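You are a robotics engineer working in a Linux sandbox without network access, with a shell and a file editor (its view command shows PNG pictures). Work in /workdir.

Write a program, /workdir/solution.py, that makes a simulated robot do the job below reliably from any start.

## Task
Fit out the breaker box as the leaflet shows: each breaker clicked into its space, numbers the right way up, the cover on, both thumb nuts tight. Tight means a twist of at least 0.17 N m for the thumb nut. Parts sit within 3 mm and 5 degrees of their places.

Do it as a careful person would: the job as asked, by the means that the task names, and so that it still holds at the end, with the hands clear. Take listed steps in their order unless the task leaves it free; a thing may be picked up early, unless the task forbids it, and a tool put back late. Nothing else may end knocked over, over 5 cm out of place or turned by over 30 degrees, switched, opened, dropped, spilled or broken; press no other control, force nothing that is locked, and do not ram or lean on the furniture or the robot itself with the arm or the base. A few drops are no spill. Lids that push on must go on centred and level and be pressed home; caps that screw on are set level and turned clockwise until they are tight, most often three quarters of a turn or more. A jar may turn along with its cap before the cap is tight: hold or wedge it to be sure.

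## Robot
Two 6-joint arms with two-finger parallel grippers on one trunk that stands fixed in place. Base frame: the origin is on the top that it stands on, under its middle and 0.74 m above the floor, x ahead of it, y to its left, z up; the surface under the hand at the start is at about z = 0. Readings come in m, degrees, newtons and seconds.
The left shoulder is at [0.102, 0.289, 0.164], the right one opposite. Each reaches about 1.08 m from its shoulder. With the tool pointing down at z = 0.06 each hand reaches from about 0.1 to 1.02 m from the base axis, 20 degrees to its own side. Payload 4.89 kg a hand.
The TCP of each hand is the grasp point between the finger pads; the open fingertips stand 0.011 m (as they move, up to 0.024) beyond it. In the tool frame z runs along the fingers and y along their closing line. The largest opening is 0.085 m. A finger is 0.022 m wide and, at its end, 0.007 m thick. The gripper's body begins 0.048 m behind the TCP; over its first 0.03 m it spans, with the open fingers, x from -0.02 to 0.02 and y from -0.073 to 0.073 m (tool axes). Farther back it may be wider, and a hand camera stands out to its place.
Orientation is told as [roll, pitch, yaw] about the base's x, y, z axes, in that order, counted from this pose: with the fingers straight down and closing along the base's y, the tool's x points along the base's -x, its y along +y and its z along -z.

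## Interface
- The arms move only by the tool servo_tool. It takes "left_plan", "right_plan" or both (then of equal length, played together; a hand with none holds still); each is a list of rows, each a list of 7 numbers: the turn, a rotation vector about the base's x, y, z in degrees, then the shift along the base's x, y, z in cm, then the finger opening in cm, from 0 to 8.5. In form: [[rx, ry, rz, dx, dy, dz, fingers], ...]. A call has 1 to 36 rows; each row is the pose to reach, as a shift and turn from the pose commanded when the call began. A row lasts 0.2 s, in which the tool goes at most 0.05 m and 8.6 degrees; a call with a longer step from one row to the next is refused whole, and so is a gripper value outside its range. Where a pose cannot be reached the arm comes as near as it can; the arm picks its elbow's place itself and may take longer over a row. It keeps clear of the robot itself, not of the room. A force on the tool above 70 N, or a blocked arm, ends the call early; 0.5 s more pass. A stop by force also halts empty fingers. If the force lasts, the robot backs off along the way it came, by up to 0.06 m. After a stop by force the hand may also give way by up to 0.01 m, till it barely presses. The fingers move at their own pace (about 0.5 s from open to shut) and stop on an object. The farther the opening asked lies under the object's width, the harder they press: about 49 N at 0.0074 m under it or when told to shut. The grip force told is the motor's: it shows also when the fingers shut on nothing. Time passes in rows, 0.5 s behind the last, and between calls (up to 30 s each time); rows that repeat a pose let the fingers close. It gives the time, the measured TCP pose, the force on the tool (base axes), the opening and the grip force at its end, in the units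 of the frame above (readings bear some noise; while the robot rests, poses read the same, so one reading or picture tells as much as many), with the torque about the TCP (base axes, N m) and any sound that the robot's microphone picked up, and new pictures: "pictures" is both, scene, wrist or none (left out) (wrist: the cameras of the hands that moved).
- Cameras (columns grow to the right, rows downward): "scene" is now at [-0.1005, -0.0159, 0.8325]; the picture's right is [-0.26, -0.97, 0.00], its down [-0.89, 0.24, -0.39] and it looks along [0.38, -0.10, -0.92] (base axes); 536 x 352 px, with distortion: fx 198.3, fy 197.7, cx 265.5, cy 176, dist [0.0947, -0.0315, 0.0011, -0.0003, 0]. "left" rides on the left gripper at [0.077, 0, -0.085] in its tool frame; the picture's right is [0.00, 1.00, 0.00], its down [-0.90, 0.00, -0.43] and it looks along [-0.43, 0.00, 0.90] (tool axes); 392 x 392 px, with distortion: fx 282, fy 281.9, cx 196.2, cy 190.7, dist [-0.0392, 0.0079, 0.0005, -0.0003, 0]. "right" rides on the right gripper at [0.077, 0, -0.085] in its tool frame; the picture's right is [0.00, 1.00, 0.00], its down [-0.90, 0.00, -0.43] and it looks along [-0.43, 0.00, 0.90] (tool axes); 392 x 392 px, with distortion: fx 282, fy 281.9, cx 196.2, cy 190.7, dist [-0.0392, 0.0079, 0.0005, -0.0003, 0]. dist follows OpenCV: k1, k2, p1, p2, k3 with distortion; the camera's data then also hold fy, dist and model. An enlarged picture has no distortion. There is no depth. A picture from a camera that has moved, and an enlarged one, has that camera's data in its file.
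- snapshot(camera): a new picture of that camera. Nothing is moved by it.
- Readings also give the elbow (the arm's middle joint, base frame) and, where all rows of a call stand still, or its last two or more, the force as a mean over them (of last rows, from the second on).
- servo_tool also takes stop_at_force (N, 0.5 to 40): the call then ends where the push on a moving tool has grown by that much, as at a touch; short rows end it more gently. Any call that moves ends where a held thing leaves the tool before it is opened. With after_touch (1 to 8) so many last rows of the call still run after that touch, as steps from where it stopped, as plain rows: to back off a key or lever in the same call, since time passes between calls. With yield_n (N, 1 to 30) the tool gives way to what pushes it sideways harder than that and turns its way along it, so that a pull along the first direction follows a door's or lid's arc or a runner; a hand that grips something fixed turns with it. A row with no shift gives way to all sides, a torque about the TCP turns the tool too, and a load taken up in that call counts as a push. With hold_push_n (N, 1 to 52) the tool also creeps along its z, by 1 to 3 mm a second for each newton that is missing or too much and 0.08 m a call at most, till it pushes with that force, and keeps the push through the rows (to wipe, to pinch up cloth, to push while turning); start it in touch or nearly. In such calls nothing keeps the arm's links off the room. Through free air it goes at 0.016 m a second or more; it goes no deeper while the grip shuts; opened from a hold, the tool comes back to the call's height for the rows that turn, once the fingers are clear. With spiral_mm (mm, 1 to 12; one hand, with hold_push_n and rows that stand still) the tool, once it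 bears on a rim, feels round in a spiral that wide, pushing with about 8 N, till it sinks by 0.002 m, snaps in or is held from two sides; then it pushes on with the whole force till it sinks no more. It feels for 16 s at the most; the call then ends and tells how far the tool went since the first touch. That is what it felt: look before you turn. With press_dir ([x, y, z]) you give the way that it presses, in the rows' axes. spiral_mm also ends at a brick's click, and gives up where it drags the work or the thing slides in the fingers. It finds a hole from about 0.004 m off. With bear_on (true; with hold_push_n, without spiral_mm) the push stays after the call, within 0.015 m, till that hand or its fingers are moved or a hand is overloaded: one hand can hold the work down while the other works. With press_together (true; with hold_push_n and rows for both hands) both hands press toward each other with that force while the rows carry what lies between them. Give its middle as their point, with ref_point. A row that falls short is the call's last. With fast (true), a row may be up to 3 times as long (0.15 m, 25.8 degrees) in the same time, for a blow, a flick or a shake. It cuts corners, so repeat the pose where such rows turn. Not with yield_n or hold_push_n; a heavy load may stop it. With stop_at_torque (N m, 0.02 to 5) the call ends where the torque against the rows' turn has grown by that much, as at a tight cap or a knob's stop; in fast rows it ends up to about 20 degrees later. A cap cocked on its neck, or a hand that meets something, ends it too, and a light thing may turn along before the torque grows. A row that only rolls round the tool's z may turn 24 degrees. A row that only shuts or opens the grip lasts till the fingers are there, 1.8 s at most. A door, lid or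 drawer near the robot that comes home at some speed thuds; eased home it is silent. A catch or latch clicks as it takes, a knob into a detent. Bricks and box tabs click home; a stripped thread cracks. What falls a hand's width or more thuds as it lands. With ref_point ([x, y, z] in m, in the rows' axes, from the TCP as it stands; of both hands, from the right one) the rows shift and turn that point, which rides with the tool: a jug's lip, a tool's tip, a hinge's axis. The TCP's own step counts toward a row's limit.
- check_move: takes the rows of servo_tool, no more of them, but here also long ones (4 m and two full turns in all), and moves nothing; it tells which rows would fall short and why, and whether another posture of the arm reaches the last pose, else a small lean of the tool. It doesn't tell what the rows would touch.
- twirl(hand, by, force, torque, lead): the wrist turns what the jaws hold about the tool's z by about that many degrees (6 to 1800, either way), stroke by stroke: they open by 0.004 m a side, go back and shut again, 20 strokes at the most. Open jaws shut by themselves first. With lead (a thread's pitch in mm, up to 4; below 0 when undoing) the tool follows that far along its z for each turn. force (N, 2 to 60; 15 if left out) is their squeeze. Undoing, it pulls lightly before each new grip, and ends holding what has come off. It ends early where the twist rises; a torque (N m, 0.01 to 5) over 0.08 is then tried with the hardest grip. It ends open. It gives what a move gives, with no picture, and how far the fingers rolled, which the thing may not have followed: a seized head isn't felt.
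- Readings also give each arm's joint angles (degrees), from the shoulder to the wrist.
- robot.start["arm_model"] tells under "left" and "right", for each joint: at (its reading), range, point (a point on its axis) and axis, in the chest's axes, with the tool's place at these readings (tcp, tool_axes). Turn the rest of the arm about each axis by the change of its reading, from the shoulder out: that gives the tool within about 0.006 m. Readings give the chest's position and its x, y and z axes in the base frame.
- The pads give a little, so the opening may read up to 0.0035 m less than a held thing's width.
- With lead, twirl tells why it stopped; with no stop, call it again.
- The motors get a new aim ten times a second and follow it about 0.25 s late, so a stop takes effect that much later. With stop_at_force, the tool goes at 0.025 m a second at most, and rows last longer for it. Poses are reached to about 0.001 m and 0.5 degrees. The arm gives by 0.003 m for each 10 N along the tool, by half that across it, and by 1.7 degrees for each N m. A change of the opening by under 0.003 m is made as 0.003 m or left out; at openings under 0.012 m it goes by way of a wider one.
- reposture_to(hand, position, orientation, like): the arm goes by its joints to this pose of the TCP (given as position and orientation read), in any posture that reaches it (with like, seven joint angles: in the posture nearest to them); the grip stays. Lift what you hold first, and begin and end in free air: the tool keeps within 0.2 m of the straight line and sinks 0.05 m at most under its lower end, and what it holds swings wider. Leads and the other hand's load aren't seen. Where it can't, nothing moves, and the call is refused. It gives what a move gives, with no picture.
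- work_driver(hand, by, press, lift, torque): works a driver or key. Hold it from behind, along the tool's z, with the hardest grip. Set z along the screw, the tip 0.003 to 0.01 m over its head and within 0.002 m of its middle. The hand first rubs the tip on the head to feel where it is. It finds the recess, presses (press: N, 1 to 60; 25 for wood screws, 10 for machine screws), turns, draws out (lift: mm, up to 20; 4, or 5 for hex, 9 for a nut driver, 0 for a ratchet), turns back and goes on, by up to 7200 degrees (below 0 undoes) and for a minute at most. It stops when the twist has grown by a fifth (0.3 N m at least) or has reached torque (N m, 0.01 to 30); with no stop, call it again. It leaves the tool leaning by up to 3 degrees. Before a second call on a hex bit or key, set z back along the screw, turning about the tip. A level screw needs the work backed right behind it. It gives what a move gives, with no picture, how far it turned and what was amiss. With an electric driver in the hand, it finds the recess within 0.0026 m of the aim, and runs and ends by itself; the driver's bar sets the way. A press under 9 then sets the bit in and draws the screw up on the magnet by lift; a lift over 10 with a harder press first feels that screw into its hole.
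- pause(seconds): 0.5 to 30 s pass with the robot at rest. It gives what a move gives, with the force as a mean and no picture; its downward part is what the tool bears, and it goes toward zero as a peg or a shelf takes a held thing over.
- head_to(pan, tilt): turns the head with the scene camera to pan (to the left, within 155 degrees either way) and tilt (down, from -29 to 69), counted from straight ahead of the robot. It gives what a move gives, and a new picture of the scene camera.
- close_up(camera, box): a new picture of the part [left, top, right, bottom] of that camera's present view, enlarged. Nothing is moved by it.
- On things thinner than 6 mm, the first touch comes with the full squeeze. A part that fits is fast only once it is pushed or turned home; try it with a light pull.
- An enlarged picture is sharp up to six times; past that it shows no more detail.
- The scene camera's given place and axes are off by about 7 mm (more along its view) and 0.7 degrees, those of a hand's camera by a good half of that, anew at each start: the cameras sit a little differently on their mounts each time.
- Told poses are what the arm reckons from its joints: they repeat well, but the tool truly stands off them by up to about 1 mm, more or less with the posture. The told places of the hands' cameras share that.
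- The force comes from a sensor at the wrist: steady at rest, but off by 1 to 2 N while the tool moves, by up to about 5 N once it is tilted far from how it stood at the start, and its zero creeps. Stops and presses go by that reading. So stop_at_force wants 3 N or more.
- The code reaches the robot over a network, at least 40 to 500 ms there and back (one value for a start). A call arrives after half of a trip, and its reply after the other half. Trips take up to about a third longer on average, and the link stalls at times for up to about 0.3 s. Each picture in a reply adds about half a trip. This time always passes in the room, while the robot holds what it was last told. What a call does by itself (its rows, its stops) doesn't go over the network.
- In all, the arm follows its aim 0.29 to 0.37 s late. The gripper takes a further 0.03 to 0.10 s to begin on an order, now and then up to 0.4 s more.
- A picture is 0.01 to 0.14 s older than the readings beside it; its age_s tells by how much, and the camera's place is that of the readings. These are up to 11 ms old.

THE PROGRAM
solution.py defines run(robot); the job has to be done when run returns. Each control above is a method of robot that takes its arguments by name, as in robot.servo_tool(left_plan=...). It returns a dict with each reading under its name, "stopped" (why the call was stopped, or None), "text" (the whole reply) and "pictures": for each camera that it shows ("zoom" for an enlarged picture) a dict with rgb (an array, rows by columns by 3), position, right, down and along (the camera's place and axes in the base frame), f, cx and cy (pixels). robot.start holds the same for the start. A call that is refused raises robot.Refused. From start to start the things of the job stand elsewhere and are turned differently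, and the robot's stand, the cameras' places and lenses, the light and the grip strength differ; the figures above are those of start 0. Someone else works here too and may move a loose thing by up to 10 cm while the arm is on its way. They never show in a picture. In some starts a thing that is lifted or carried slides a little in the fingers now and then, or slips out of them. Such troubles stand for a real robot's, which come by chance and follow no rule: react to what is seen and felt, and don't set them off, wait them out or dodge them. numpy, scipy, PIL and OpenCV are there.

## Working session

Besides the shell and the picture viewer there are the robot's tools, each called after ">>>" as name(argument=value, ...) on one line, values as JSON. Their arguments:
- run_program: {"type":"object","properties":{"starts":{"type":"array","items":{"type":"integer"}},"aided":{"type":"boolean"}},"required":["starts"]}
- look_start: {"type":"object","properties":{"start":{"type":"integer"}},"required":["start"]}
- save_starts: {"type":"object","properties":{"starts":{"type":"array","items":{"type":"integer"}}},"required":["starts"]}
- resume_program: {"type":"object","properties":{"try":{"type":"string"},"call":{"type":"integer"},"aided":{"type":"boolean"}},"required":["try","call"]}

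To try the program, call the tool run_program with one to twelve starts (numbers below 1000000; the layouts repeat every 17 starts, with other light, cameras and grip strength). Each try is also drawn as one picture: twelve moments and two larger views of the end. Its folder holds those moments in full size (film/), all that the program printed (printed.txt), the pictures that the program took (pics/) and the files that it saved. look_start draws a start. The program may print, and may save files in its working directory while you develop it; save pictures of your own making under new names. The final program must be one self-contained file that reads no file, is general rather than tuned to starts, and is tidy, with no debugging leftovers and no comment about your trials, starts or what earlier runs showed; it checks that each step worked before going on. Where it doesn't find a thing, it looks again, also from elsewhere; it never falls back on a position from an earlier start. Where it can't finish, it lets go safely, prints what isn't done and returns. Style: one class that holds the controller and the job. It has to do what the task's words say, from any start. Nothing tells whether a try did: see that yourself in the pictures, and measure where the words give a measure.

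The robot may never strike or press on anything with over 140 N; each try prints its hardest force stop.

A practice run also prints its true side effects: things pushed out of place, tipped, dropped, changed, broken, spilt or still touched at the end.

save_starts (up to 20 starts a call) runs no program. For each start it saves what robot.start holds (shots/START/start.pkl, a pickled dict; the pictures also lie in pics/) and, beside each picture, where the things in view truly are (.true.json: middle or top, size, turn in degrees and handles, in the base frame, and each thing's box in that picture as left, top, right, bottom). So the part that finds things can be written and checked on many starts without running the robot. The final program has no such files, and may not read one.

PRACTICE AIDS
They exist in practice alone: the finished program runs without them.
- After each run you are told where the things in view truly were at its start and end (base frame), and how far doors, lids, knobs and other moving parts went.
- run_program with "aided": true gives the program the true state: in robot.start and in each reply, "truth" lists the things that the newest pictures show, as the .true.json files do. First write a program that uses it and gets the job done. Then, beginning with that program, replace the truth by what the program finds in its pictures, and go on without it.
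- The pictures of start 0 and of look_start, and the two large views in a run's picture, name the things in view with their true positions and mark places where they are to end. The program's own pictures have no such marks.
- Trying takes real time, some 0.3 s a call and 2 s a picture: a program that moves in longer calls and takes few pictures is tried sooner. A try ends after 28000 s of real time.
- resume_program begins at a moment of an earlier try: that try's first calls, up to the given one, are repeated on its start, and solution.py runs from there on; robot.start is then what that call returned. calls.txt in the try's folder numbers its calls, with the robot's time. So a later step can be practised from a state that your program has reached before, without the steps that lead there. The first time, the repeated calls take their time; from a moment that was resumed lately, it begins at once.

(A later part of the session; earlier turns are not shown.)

```bash
cd /workdir && sed -n 1500,1866p solution.py
```

```text
                                        (2.5, 2, 1.5), others)
        if count > 20 and (support < 0.45 or self.apart(pose, thing.pose)[0] > 0.003):
            raise RuntimeError(f"the {thing.kind} has been moved")
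        if self.slide(arm, goal, stop_at_force=7):
            if self.apart(self.tool(arm), goal)[0] > 0.006:
                raise RuntimeError(f"a finger met something on its way to the {thing.kind}")
            self.slide(arm, arm.aim @ self.frame((0, 0, -0.004)))
        self.set_grip(arm, 0)
        pose = self.between_pads(np.linalg.inv(self.tool(arm)) @ thing.pose, grasp)
        arm.load = Record(thing=thing, grasp=grasp, pose=pose, origin=thing.pose, looks=model)
        if not self.holding(arm):
            arm.load, arm.grip = None, way.opening
            raise RuntimeError(f"the fingers missed the {thing.kind}")
        self.note_load(arm, self.picture(arm))
        self.lift_off(arm)
        arm.failed.pop()
        self.slide(arm, above, step=0.015)

    def lift_off(self, arm):
        """The first, careful part of a lift; what doesn't come is left where it is."""
        kind = arm.load.thing.kind
        if self.slide(arm, self.shifted(arm.aim, (0, 0, 0.015)), step=0.004, stop_at_force=14):
            self.let_go(arm)
            raise RuntimeError(f"the {kind} is stuck")

    def between_pads(self, pose, grasp):
        """A thing's pose in the tool once the pads have centred and squared it."""
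        ideal = np.linalg.inv(grasp.pose)
        shift, turn = self.difference(ideal, pose)
        return self.frame(ideal[:3, 3] + shift * [1, 0, 1], turn * [0, 1, 0]) @ self.shifted(ideal, -ideal[:3, 3])

    def note_load(self, arm, view):
        """Notes just how the load looks in the fingers, to tell later how far it has slid."""
        load, tool, others = arm.load, self.tool(arm), self.obstacles()[1:]
        spread = np.minimum(load.thing.model.slack, (1, 0.2, 0.2, 0.05, 0.05, 0.05))
        pose, support, _ = self.fit(load.thing.model, tool @ load.pose, [view], spread, (2, 1.5, 1), others,
                                    axes=tool[:3, :3])
        if support > 0.5:
            load.pose, load.looks = np.linalg.inv(tool) @ pose, self.as_seen(load.thing.model, pose, view, others)

    def check_load(self, arm, view):
        """Measures how the load sits in the fingers, where it may have slid along the pads or turned between them.

        Gives how far it has slid since it was last measured.
        """
        load, tool, model, before = arm.load, self.tool(arm), arm.load.thing.model, arm.load.pose

        def refit(looks, pose, reaches):
            return self.fit(looks, tool @ pose, [view], model.slack, reaches, axes=tool[:3, :3])

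        def improved(best, looks, turns):
            slips = itertools.product((-0.005, 0, 0.005), (0, 0.003, 0.006), turns)
            other = max((refit(looks, self.frame((x, 0, z), (0, turn, 0)) @ before, (4, 3, 2, 1.5, 1, 1))
                         for x, z, turn in slips), key=lambda result: result[1])
            return other if other[1] > best[1] + 0.04 else best

        best = refit(load.looks, before, (2, 1.5, 1.2, 1, 1, 1))
        if best[1] < 0.9:
            best = improved(best, load.looks, [0])
        if best[1] < 0.7:
            best = improved(best, model, (-16, -8, 0, 8, 16))
            load.looks = self.as_seen(model, best[0], view, self.table) if best[1] > 0.6 else load.looks
        if best[1] > 0.45:
            load.pose = np.linalg.inv(tool) @ best[0]
        return self.apart(before, load.pose)[0]

    def present_grasp(self, arm):
        return Record(pose=np.linalg.inv(arm.load.pose), width=arm.load.grasp.width, cost=0)

    def let_go(self, arm):
        """Opens the fingers and draws them back along their length."""
        load, arm.load = arm.load, None
        load.thing.pose, load.thing.inspected = self.tool(arm) @ load.pose, None
        self.set_grip(arm, load.grasp.width + (0.012 if load.thing.kind == "nut" else 0.008))
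        self.slide(arm, arm.aim @ self.frame((0, 0, -self.HOVER)), step=0.02)

    def set_down(self, arm, place):
        """Stands the load on the table at a pose, feeling for the touch."""
        def tool(height):
            return self.shifted(place @ np.linalg.inv(arm.load.pose), (0, 0, height))

        planned = tool(0)
        arm.failed.append(planned)
        self.travel(arm, self.inverse(arm, tool(0.04)))
        self.check_load(arm, self.picture(arm))
        slid = (np.array(self.apart(planned, tool(0))) > (0.003, 2)).any()
        fits = not slid or self.access(arm, arm.load.thing, self.shifted(place, self.TOUCH_DOWN),
                                       self.present_grasp(arm), self.obstacles())
        if not fits or not self.reaches(arm, tool(0), tool(0) @ self.frame((0, 0, -self.HOVER))):
            arm.failed.append(planned)
            raise RuntimeError(f"the {arm.load.thing.kind} can't be set down there as it sits in the fingers")
        arm.failed.pop()
        self.slide(arm, tool(0.018))
        self.slide(arm, tool(-0.006), step=0.003, stop_at_force=4)
        arm.load.thing.moved = True
        self.let_go(arm)

    def line_up(self, arm, seat, height):
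        """Brings the load over its seat in the box, by pictures of both. Gives the tool's pose when it is home."""
        def home():
            return self.box.pose @ seat @ np.linalg.inv(arm.load.pose)

        for _ in range(4):
            self.travel(arm, self.inverse(arm, self.shifted(home(), (0, 0, height))))
            view = self.picture(arm)
            self.check_load(arm, view)
            if arm.load.thing.kind != "cover" and not self.check_box([view]):
                raise RuntimeError("the box isn't in sight")
            distance, angle = self.apart(arm.aim, self.shifted(home(), (0, 0, height)))
            if distance < 0.004 and angle < 3:
                return home()
        raise RuntimeError(f"the {arm.load.thing.kind} can't be lined up with its place")

    def height_over(self, arm, home):
        return self.tool(arm)[2, 3] - home[2, 3]

    def nudges(self):
        """Small shifts along and across the box to try, in turn, when a part lands on an edge."""
        steps = [(0, 0), (0.8, 0), (-0.8, 0), (0, 1.2), (0, -1.2), (1.6, 0), (-1.6, 0), (0, 2.4), (0, -2.4)]
        return [self.box.pose[:3, :2] @ step / 1000 for step in steps]

    def feel_down(self, arm, goal, clear, force):
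        """Moves to a height over a pose, then down till the load touches. Gives the height that is left."""
        self.slide(arm, self.shifted(goal, (0, 0, clear)))
        self.slide(arm, self.shifted(goal, (0, 0, -0.003)), step=0.003, stop_at_force=force)
        return self.height_over(arm, goal)

    def ease_up(self, arm):
        self.slide(arm, self.shifted(arm.aim, (0, 0, 0.004)))

    def plug_breaker(self, arm, seat):
        """Lowers a breaker between its neighbours onto the bus and presses it. Tells whether it has clicked."""
        home, nudges = self.line_up(arm, seat, 0.08), self.nudges()
        last, height = 0.08, self.feel_down(arm, home, 0.068, 8)
        if height > 0.005 and self.check_load(arm, self.picture(arm)) > 0.0025:
            return False
        while height > 0.005:
            self.ease_up(arm)
            if height > last - 0.003:
                nudges.pop(0)
            if not nudges:
                return False
            last, height = height, self.feel_down(arm, self.shifted(home, nudges[0]), height + 0.004, 8)
        touch = self.tool(arm)
        for depth in (0.006, 0.010, 0.014, 0.017):
            if "snap" not in self.heard:
                self.slide(arm, self.shifted(touch, (0, 0, -depth)), step=0.002)
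        self.slide(arm, self.tool(arm))
        return "snap" in self.heard

    def preview(self, arm, tool):
        """Measures the box from where the hand will stand with the cover, which then hides most of it."""
        arm.grip = self.WIDE
        self.travel(arm, self.inverse(arm, self.shifted(tool, (0, 0, 0.04))))
        if not self.check_box([self.picture(arm)]):
            raise RuntimeError("the box isn't in sight")

    def lay_cover(self, arm, seat):
        """Lowers the cover, the held end first so that the slot finds its way along the breakers."""
        home, clear = self.line_up(arm, seat, 0.04), 0.022
        tab = self.carry(home @ arm.load.pose, arm.load.grasp.pose[:3, 3] * [1, 0, 0])
        hinge = self.unit(self.cross(self.box.pose[:3, 3] - tab, np.array([0, 0, 1.0])))
        slanted = self.frame(tab, 2 * hinge) @ self.shifted(home, -tab)
        for nudge in self.nudges():
            if self.feel_down(arm, self.shifted(slanted, nudge), clear, 4) < 0.003:
                self.slide(arm, self.shifted(home, nudge), stop_at_force=6)
                return True
            self.slide(arm, self.shifted(arm.aim, (0, 0, clear - self.height_over(arm, slanted))))
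        return False

    def twirl(self, arm, by, torque):
        """Turns a nut on. Gives how far the fingers rolled and why they stopped, if they did."""
        reply = self.call("twirl", hand=arm.name, by=by, force=15, torque=torque, lead=1)
        return reply["fingers rolled"], reply["stopped"] or ""

    def tighten(self, arm):
        """Turns a nut on till it stops, then tries it again, harder if the grip holds.

        Gives how far the fingers rolled and whether it is tight; one that stops within a few turns has only jammed.
        """
        rolled = 0
        while rolled < 4000:
            angle, stop = self.twirl(arm, 720, self.NUT_TORQUES[1])
            rolled += max(100, angle)
            if stop and "torque asked" not in stop:
                break
            trials = (self.twirl(arm, 30, torque)[1] for torque in self.NUT_TORQUES)
            if (stop or rolled > 2800) and any("torque asked" in trial for trial in trials):
                return rolled, rolled > 1000
        return rolled, False

    def screw_nut(self, arm, seat):
        """Sets a nut on its stud, where it sinks deeper than with its rim on the tip, and turns it till it is tight."""
        home = self.line_up(arm, seat, 0.03)
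        on_tip = self.feel_down(arm, home @ self.frame((0, 0.0055, 0)), 0.014, 4)
        self.ease_up(arm)
        if self.feel_down(arm, home, on_tip + 0.004, 4) > on_tip - 0.0014:
            self.play(arm, [arm.aim] * 3, hold_push_n=6, spiral_mm=4)
            arm.aim = self.tool(arm)
        if not 0.002 < self.height_over(arm, home) < on_tip - 0.0014:
            return False
        rolled, tight = self.tighten(arm)
        if not tight:
            self.call("twirl", hand=arm.name, by=-min(rolled + 360, 1800), force=30, lead=-1)
        arm.aim = self.tool(arm)
        if not tight:
            self.set_grip(arm, 0)
            self.lift_off(arm)
        return tight

    # ------------------------------------------------------------------ the job

    def make_move(self, move):
        """Carries out a planned move: to a free spot or into a seat."""
        arm, thing = move.arm, move.thing
        if thing.kind == "cover" and move.seat is not None and not self.on_box(thing):
            self.preview(arm, self.box.pose @ move.seat @ move.grasp.pose)
        self.pick(arm, thing, move.grasp)
        if move.seat is None:
            return self.set_down(arm, move.place)
        fit_in = {"cover": self.lay_cover, "nut": self.screw_nut}.get(thing.kind, self.plug_breaker)
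        for _ in range(3):
            self.heard = ""
            if fit_in(arm, move.seat):
                self.let_go(arm)
                return self.confirm(arm, thing, move.seat)
            self.raise_load(arm)
        raise RuntimeError(f"the {thing.kind} doesn't go into its place")

    def raise_load(self, arm):
        """Draws the load straight up till it is higher than the box and all in it."""
        bottom = self.lowest(arm.load.thing.model, arm.aim @ arm.load.pose)
        self.slide(arm, self.shifted(arm.aim, (0, 0, max(0.0, 0.092 - bottom))), step=0.01)

    def confirm(self, arm, thing, seat):
        """Books a part as fitted. A breaker has clicked and a nut is tight; the cover must be seen to be down."""
        thing.pose = self.box.pose @ seat
        if thing.kind == "cover":
            if not self.refit(thing, self.close_views(arm, thing)):
                raise RuntimeError("the cover isn't where it was put")
            points = thing.model.marks[:, :3]
            if (self.carry(thing.pose, points) - self.carry(self.box.pose @ seat, points))[:, 2].max() > 0.003:
                raise RuntimeError("the cover isn't right down")
        thing.seat = seat
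        self.move_box(self.box.pose)
        if thing.kind in self.BREAKERS:
            self.check_box([self.picture(arm)])

    def attempt(self, action, *arguments):
        """Does something that may go wrong. Tells whether it went well."""
        try:
            action(*arguments)
        except (RuntimeError, ValueError, self.robot.Refused) as trouble:
            self.mishap(trouble)
            return False
        return True

    def mishap(self, trouble):
        print(f"Trouble: {trouble}.")

    def put_away(self, arm):
        """Sets the load down on a free spot, upright if that can be done, or else back where it was taken from."""
        load, thing = arm.load, arm.load.thing
        self.raise_load(arm)
        thing.pose, spots = self.tool(arm) @ load.pose, self.free_spots(thing)
        holds = [(self.present_grasp(arm), Record(cost=0, hover=self.angles(arm)))]
        places = (place for rest in (np.eye(4), *self.rests(thing)) if thing.kind != "cover"
                  for _, place in self.set_downs(arm, thing, thing.pose, holds, rest, spots))
        self.set_down(arm, next(places, load.origin))

    def lower_load(self, arm):
        """The last way to empty a hand: lowers the load where it is till it touches, and lets go."""
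        height = self.lowest(arm.load.thing.model, arm.aim @ arm.load.pose)
        self.slide(arm, self.shifted(arm.aim, (0, 0, -height - 0.005)), step=0.004, stop_at_force=4)
        self.let_go(arm)

    def draw_clear(self, arm):
        """Draws an empty hand back along its fingers and up, out from among the things."""
        if arm.aim[2, 3] < 0.14:
            self.set_grip(arm, arm.grip)
            self.slide(arm, arm.aim @ self.frame((0, 0, -self.HOVER)), step=0.02)
        if self.lost is not None and not self.parked(arm):
            self.slide(arm, self.shifted(arm.aim, (0, 0, max(0.0, 0.2 - arm.aim[2, 3]))))

    def recover(self):
        """After a mishap: empties the hands and draws them clear."""
        for arm in self.arms:
            arm.aim = self.tool(arm)
            for way in (self.put_away, self.put_away, self.put_away, self.lower_load):
                if arm.load:
                    self.attempt(way, arm)
            self.attempt(self.draw_clear, arm)

    def on_box(self, thing):
        """Whether some of a thing lies in the box or over it."""
        points = self.carry(np.linalg.inv(self.box.pose) @ thing.pose, thing.model.marks[:, :3])
        return (abs(points[:, :2]) < (0.122, 0.082)).all(1).any()

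    def advance(self, kind, seats):
        """Does the next thing toward seating a part: looks for it, looks at it closely, or moves something.

        What has fallen into the box is taken out first.
        """
        if not self.box_known:
            self.find_box()
        if self.lost is not None:
            self.find_near(self.PARTS, self.lost)
            self.unsearched, self.lost = self.search_order(self.lost), None
        things = [thing for thing in self.loose() if self.on_box(thing)][:1] or self.loose(kind)
        if not things:
            return self.search_on(kind)
        move = self.plan(things, seats if things[0].kind == kind else [])
        unseen = [thing for thing in things if thing.inspected is None]
        if move is None and not unseen:
            self.lost = self.middle(things[0])
            self.forget(things[0])
            raise RuntimeError(f"no hand can take hold of the {things[0].kind}")
        if move is None:
            self.inspect(self.nearer_arm(self.middle(unseen[0])), unseen[0])
        elif move.thing.inspected is not move.arm:
            self.inspect(move.arm, move.thing)
        else:
            move.thing.inspected, move.thing.failures = None, move.thing.failures + 1
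            self.make_move(move)
            move.thing.failures -= 1

    def install(self, kind, seats):
        """Fits one part of a kind into one of the given seats, moving it or its neighbours first where need be."""
        count, patience = len(self.fitted()), 150
        self.unsearched = self.search_order(self.box.pose[:3, 3])
        while len(self.fitted()) == count:
            if patience < 0 or self.state["time_s"] > self.TIME_LIMIT:
                raise LookupError(f"no way was found to bring the {kind} to its place")
            patience -= 1
            if not self.attempt(self.advance, kind, seats):
                patience -= 5
                self.recover()

    def steps(self):
        """The leaflet's steps in their order: a name, the kind of part, and its seats in the box's frame."""
        for kind in self.BREAKERS:
            for number, (wanted, x) in enumerate(self.SPACES, 1):
                if wanted == kind:
                    yield f"the {kind} breaker in space {number}", kind, [self.frame((x / 1000, 0, 0.011))]
        yield "the cover", "cover", [self.frame((0, 0, 0.056), (0, 0, yaw)) for yaw in (0, 180)]
        for name, y in (("the upper nut", 0.068), ("the lower nut", -0.068)):
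            yield name, "nut", [self.frame((0, y, 0.058), (0, 0, yaw)) for yaw in range(0, 360, 45)]

    def work(self):
        left = list(self.steps())
        try:
            if not any(self.attempt(self.survey) for _ in range(3)):
                raise LookupError("the table couldn't be looked over")
            while left:
                self.install(*left[0][1:])
                left.pop(0)
            print("Done: the breakers have clicked in, the cover is on and both nuts are tight.")
        except LookupError as trouble:
            print(f"Stopped, as {trouble}. Not done: {', '.join(step[0] for step in left)}.")
            self.recover()
        for arm in self.arms:
            self.attempt(self.park, arm)


def run(robot):
    BreakerBoxJob(robot).work()
```

```bash
cd /workdir && head -5 runs/037_start343/calls.txt | cut -c1-300; wc -l runs/037_start343/calls.txt; cat tmp/plain.py | head -40; cat tmp/pp.py; ls runs/037_start343/pics | wc -l; ls runs/037_start343/pics | head -8
```

```text
1 1.9 s servo_tool
2 3.7 s servo_tool
3 4.9 s head_to
4 10.3 s servo_tool
5 15.6 s servo_tool
579 runs/037_start343/calls.txt
import sys,json; sys.path.insert(0,'/workdir')
from off import *
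class Plain:
    def __init__(s,run):
        s.j=mk(int(run.split('start')[1])); s.L=[l.split() for l in open('/workdir/runs/%s/calls.txt'%run)]
        s.C=[int(l[0]) for l in s.L if l[3]=='close_up']
        s.P=sorted(glob.glob('/workdir/runs/%s/pics/*_zoom.json'%run),key=lambda f:int(f.split('/')[-1].split('_')[0]))
    def view(s,c,arm,opening=0.085):
        j=s.j; f=s.P[s.C.index(c)]; d=json.load(open(f)); E=np.eye(4); E[:3]=np.column_stack([d[x] for x in('right','down','along','position')])
        T=E@np.linalg.inv(j.CAMERA_MOUNT); T[:3,:3]=Rotation.from_matrix(T[:3,:3]).as_matrix()
        q=j.inverse(arm,T)
        if q is not None: setq(j,arm,q,opening)
        j.state[arm.name+'_position']=T[:3,3]; j.state[arm.name+'_orientation']=Rotation.from_matrix((T@j.TOOL_DOWN)[:3,:3]).as_euler('xyz',degrees=True)
        v=Record(camera=arm,holder=T,focal=d['f'],centre=(d['cx'],d['cy']),rgb=cv2.imread(f[:-4]+'png')[:,:,::-1].copy(),robot=j.placed(T,j.gripper(opening)[:-1]),id=c)
        return j.develop(v)

def headview(P,c):
    j=P.j; f=P.P[P.C.index(c)]; d=json.load(open(f)); E=np.eye(4); E[:3]=np.column_stack([d[x] for x in('right','down','along','position')])
    j.head.pose=E
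    v=Record(camera=j.head,holder=E,focal=d['f'],centre=(d['cx'],d['cy']),rgb=cv2.imread(f[:-4]+'png')[:,:,::-1].copy(),robot=np.vstack([j.mast[:-1]]+[j.body(a) for a in j.arms]),id=c)
    return j.develop(v)
def survey(P):
    j=P.j; C=P.C
    j.detect(['leaflet'],[headview(P,C[0])],(0.3,0.65,-0.3,0.3))
    j.box=j.detect(['box'],[headview(P,C[1])],j.AREAS['middle'])[0]
    for arm,cs in ((j.arms[1],C[2:7]),(j.arms[0],C[7:12])):
        views=[P.view(c,arm) for c in cs]; setq(j,arm,j.parking(arm)); R=[]
        for g in [j.seek_box(s,0.025,4) for s in (views,views[-1:],views[:1])]:
            for y in (0,180):
                arm.mount=j.CAMERA_MOUNT.copy()
                pose,s,n=j.fit(j.box.model,g@j.frame(turn=(0,0,y)),views,(15,15,3,0.3,0.3,3),(11,9,7,5,4,3,2,1.5,1.5),camera=arm); R.append((s,pose,arm.mount))
        s,pose,arm.mount=max(R,key=lambda r:r[0]); j.move_box(j.frame(pose[:3,3],(0,0,yaw(pose)))); print(arm.name,'%.2f'%s,pose[:3,3])
# pp.py out cols scale run call...   (pictures of a plain run by call number)
import sys,glob,cv2,numpy as np
out,cols,sc=sys.argv[1],int(sys.argv[2]),float(sys.argv[3]); ims=[]
for a in sys.argv[4:]:
    if '_' in a:
        run=a; C=[int(l.split()[0]) for l in open('/workdir/runs/%s/calls.txt'%run) if l.split()[3]=='close_up']
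        P=sorted(glob.glob('/workdir/runs/%s/pics/*_zoom.png'%run),key=lambda f:int(f.split('/')[-1].split('_')[0])); assert len(P)==len(C); continue
    im=cv2.imread(P[C.index(int(a))]); im=cv2.resize(im,None,fx=sc*392/im.shape[0],fy=sc*392/im.shape[0],interpolation=cv2.INTER_CUBIC); im=(255*(im/255.)**0.75).astype(np.uint8)
    cv2.putText(im,run[9:]+':'+a,(3,14),0,0.5,(0,255,255),1); ims.append(im)
h=max(i.shape[0] for i in ims);w=max(i.shape[1] for i in ims)
ims=[cv2.copyMakeBorder(i,0,h-i.shape[0],0,w-i.shape[1],0) for i in ims]
while len(ims)%cols: ims.append(ims[0]*0)
cv2.imwrite(out,np.vstack([np.hstack(ims[i:i+cols]) for i in range(0,len(ims),cols)]))
234
000_left.json
000_left.png
000_right.json
000_right.png
000_scene.json
000_scene.png
003_scene.json
003_scene.png
```

```bash
cd /workdir && awk 'NR>=60 && NR<=330' runs/037_start343/calls.txt | cut -c1-150 | head -280
```

```text
60 170.0 s servo_tool
61 171.4 s servo_tool
62 173.0 s servo_tool
63 175.7 s servo_tool
64 175.8 s close_up
65 178.6 s servo_tool
66 178.8 s close_up
67 183.6 s servo_tool
68 183.8 s check_move
69 184.0 s close_up
70 187.5 s servo_tool
71 188.9 s servo_tool
72 189.1 s close_up
73 191.0 s servo_tool
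74 192.8 s servo_tool
75 197.1 s servo_tool
76 197.3 s close_up
77 198.6 s servo_tool
78 204.3 s servo_tool
79 206.1 s servo_tool
80 207.5 s servo_tool
81 209.1 s servo_tool
82 210.2 s servo_tool
83 211.6 s servo_tool
84 213.4 s servo_tool
85 213.6 s close_up
86 216.2 s servo_tool
87 216.3 s close_up
88 219.9 s servo_tool
89 220.1 s close_up
90 223.6 s servo_tool
91 223.8 s check_move
92 223.9 s close_up
93 227.4 s servo_tool
94 229.4 s servo_tool
95 229.6 s close_up
96 231.5 s servo_tool
97 233.3 s servo_tool
98 238.5 s servo_tool
99 238.7 s close_up
100 240.0 s servo_tool
101 245.8 s servo_tool
102 247.5 s servo_tool
103 248.9 s servo_tool
104 250.1 s servo_tool
105 251.5 s servo_tool
106 253.1 s servo_tool
107 253.3 s close_up
108 256.1 s servo_tool
109 256.3 s close_up
110 260.1 s servo_tool
111 260.3 s close_up
112 265.8 s servo_tool
113 266.0 s check_move
114 266.2 s close_up
115 269.6 s servo_tool
116 271.2 s servo_tool
117 271.4 s close_up
118 273.3 s servo_tool
119 275.1 s servo_tool
120 279.6 s servo_tool
121 279.8 s close_up
122 281.3 s servo_tool
123 286.4 s servo_tool
124 286.6 s close_up
125 288.0 s servo_tool
126 289.2 s servo_tool
127 290.7 s servo_tool
128 291.9 s servo_tool
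129 293.1 s servo_tool
130 294.7 s servo_tool
131 295.9 s servo_tool
132 297.1 s servo_tool
133 298.6 s servo_tool
134 299.8 s servo_tool
135 301.0 s servo_tool
136 302.4 s servo_tool
137 303.6 s servo_tool
138 304.9 s servo_tool
139 306.3 s servo_tool
140 307.5 s servo_tool
141 308.7 s servo_tool
142 310.2 s servo_tool
143 311.4 s servo_tool
144 312.6 s servo_tool
145 314.2 s servo_tool
146 315.4 s servo_tool
147 316.6 s servo_tool
148 318.0 s servo_tool
149 319.2 s servo_tool
150 320.4 s servo_tool
151 322.0 s servo_tool
152 323.2 s servo_tool
153 325.6 s servo_tool
154 327.7 s servo_tool
155 327.8 s close_up
156 329.2 s servo_tool
157 334.3 s servo_tool
158 334.5 s close_up
159 336.0 s servo_tool
160 337.2 s servo_tool
161 338.7 s servo_tool
162 339.9 s servo_tool
163 341.1 s servo_tool
164 342.7 s servo_tool
165 343.9 s servo_tool
166 345.1 s servo_tool
167 346.6 s servo_tool
168 347.9 s servo_tool
169 349.1 s servo_tool
170 350.5 s servo_tool
171 351.7 s servo_tool
172 352.9 s servo_tool
173 354.4 s servo_tool
174 355.6 s servo_tool
175 356.8 s servo_tool
176 358.3 s servo_tool
177 359.5 s servo_tool
178 360.7 s servo_tool
179 362.2 s servo_tool
180 363.4 s servo_tool
181 364.6 s servo_tool
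182 366.1 s servo_tool
183 367.3 s servo_tool
184 368.5 s servo_tool
185 370.0 s servo_tool
186 371.2 s servo_tool
187 373.6 s servo_tool
188 375.9 s servo_tool
189 376.1 s close_up
190 377.4 s servo_tool
191 382.5 s servo_tool
192 382.7 s close_up
193 384.1 s servo_tool
194 385.4 s servo_tool
195 386.9 s servo_tool
196 388.1 s servo_tool
197 389.3 s servo_tool
198 390.8 s servo_tool
199 392.0 s servo_tool
200 393.2 s servo_tool
201 394.7 s servo_tool
202 395.9 s servo_tool
203 397.1 s servo_tool
204 398.6 s servo_tool
205 399.8 s servo_tool
206 401.0 s servo_tool
207 402.5 s servo_tool
208 403.7 s servo_tool
209 404.9 s servo_tool
210 406.4 s servo_tool
211 407.6 s servo_tool
212 408.8 s servo_tool
213 410.4 s servo_tool
214 411.6 s servo_tool
215 412.8 s servo_tool
216 414.3 s servo_tool
217 415.5 s servo_tool
218 416.7 s servo_tool
219 418.2 s servo_tool
220 419.4 s servo_tool
221 421.7 s servo_tool
222 423.0 s servo_tool
223 427.5 s servo_tool
224 427.7 s close_up
225 428.0 s check_move
226 429.2 s servo_tool
227 431.9 s servo_tool
228 433.3 s servo_tool
229 435.0 s servo_tool
230 436.2 s servo_tool
231 437.8 s servo_tool
232 440.3 s servo_tool
233 440.5 s close_up
234 444.1 s servo_tool
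235 444.2 s close_up
236 446.7 s servo_tool
237 446.9 s check_move
238 447.1 s close_up
239 450.6 s servo_tool
240 452.6 s servo_tool
241 452.8 s close_up
242 454.7 s servo_tool
243 456.4 s servo_tool
244 461.9 s servo_tool
245 462.1 s close_up
246 463.4 s servo_tool
247 469.1 s servo_tool
248 470.9 s servo_tool
249 472.1 s servo_tool
250 473.5 s servo_tool
251 475.3 s servo_tool
252 475.4 s close_up
253 479.5 s servo_tool
254 479.7 s close_up
255 482.7 s servo_tool
256 482.9 s close_up
257 485.5 s servo_tool
258 485.7 s check_move
259 485.9 s close_up
260 489.4 s servo_tool
261 490.8 s servo_tool
262 491.0 s close_up
263 492.9 s servo_tool
264 494.7 s servo_tool
265 499.6 s servo_tool
266 499.8 s close_up
267 501.3 s servo_tool
268 506.4 s servo_tool
269 506.8 s close_up
270 508.1 s servo_tool
271 509.3 s servo_tool
272 510.7 s servo_tool
273 511.9 s servo_tool
274 513.1 s servo_tool
275 514.6 s servo_tool
276 515.8 s servo_tool
277 517.0 s servo_tool
278 518.7 s servo_tool
279 519.9 s servo_tool
280 521.1 s servo_tool
281 522.6 s servo_tool
282 523.8 s servo_tool
283 525.0 s servo_tool
284 526.6 s servo_tool
285 527.8 s servo_tool
286 529.0 s servo_tool
287 530.6 s servo_tool
288 531.8 s servo_tool
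289 533.0 s servo_tool
290 534.6 s servo_tool
291 535.8 s servo_tool
292 536.9 s servo_tool
293 538.5 s servo_tool
294 539.8 s servo_tool
295 540.9 s servo_tool
296 542.5 s servo_tool
297 543.7 s servo_tool
298 546.1 s servo_tool
299 548.7 s servo_tool
300 548.8 s close_up
301 550.4 s servo_tool
302 555.4 s servo_tool
303 555.6 s close_up
304 556.9 s servo_tool
305 558.1 s servo_tool
306 559.7 s servo_tool
307 560.9 s servo_tool
308 562.1 s servo_tool
309 563.8 s servo_tool
310 564.9 s servo_tool
311 566.1 s servo_tool
312 567.7 s servo_tool
313 568.9 s servo_tool
314 570.1 s servo_tool
315 571.7 s servo_tool
316 572.9 s servo_tool
317 574.0 s servo_tool
318 575.7 s servo_tool
319 576.9 s servo_tool
320 578.1 s servo_tool
321 579.6 s servo_tool
322 580.8 s servo_tool
323 582.0 s servo_tool
324 583.6 s servo_tool
325 584.8 s servo_tool
326 586.0 s servo_tool
327 587.6 s servo_tool
328 588.8 s servo_tool
329 590.0 s servo_tool
330 591.6 s servo_tool
```

```bash
cd /workdir && python tmp/pp.py tmp/m343.png 4 0.95 037_start343 99 117 121 124 155 158 224 241 245 262 266 269; awk '$4=="close_up"{printf "%s ", $1}' runs/037_start343/calls.txt
```

```text
6 7 9 11 13 15 18 22 24 26 28 31 34 35 36 37 39 41 43 45 47 50 53 57 64 66 69 72 76 85 87 89 92 95 99 107 109 111 114 117 121 124 155 158 189 192 224 233 235 238 241 245 252 254 256 259 262 266 269 300 303 334 337 369 378 380 384 387 391 399 401 403 406 409 413 422 424 426 429 432 436 444 446 448 452 455 459 466 468 471 474 478 487 491 493 495 498 501 505 512 514 516 518 522 524 528 530 533 536 540 558 561 565 
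```

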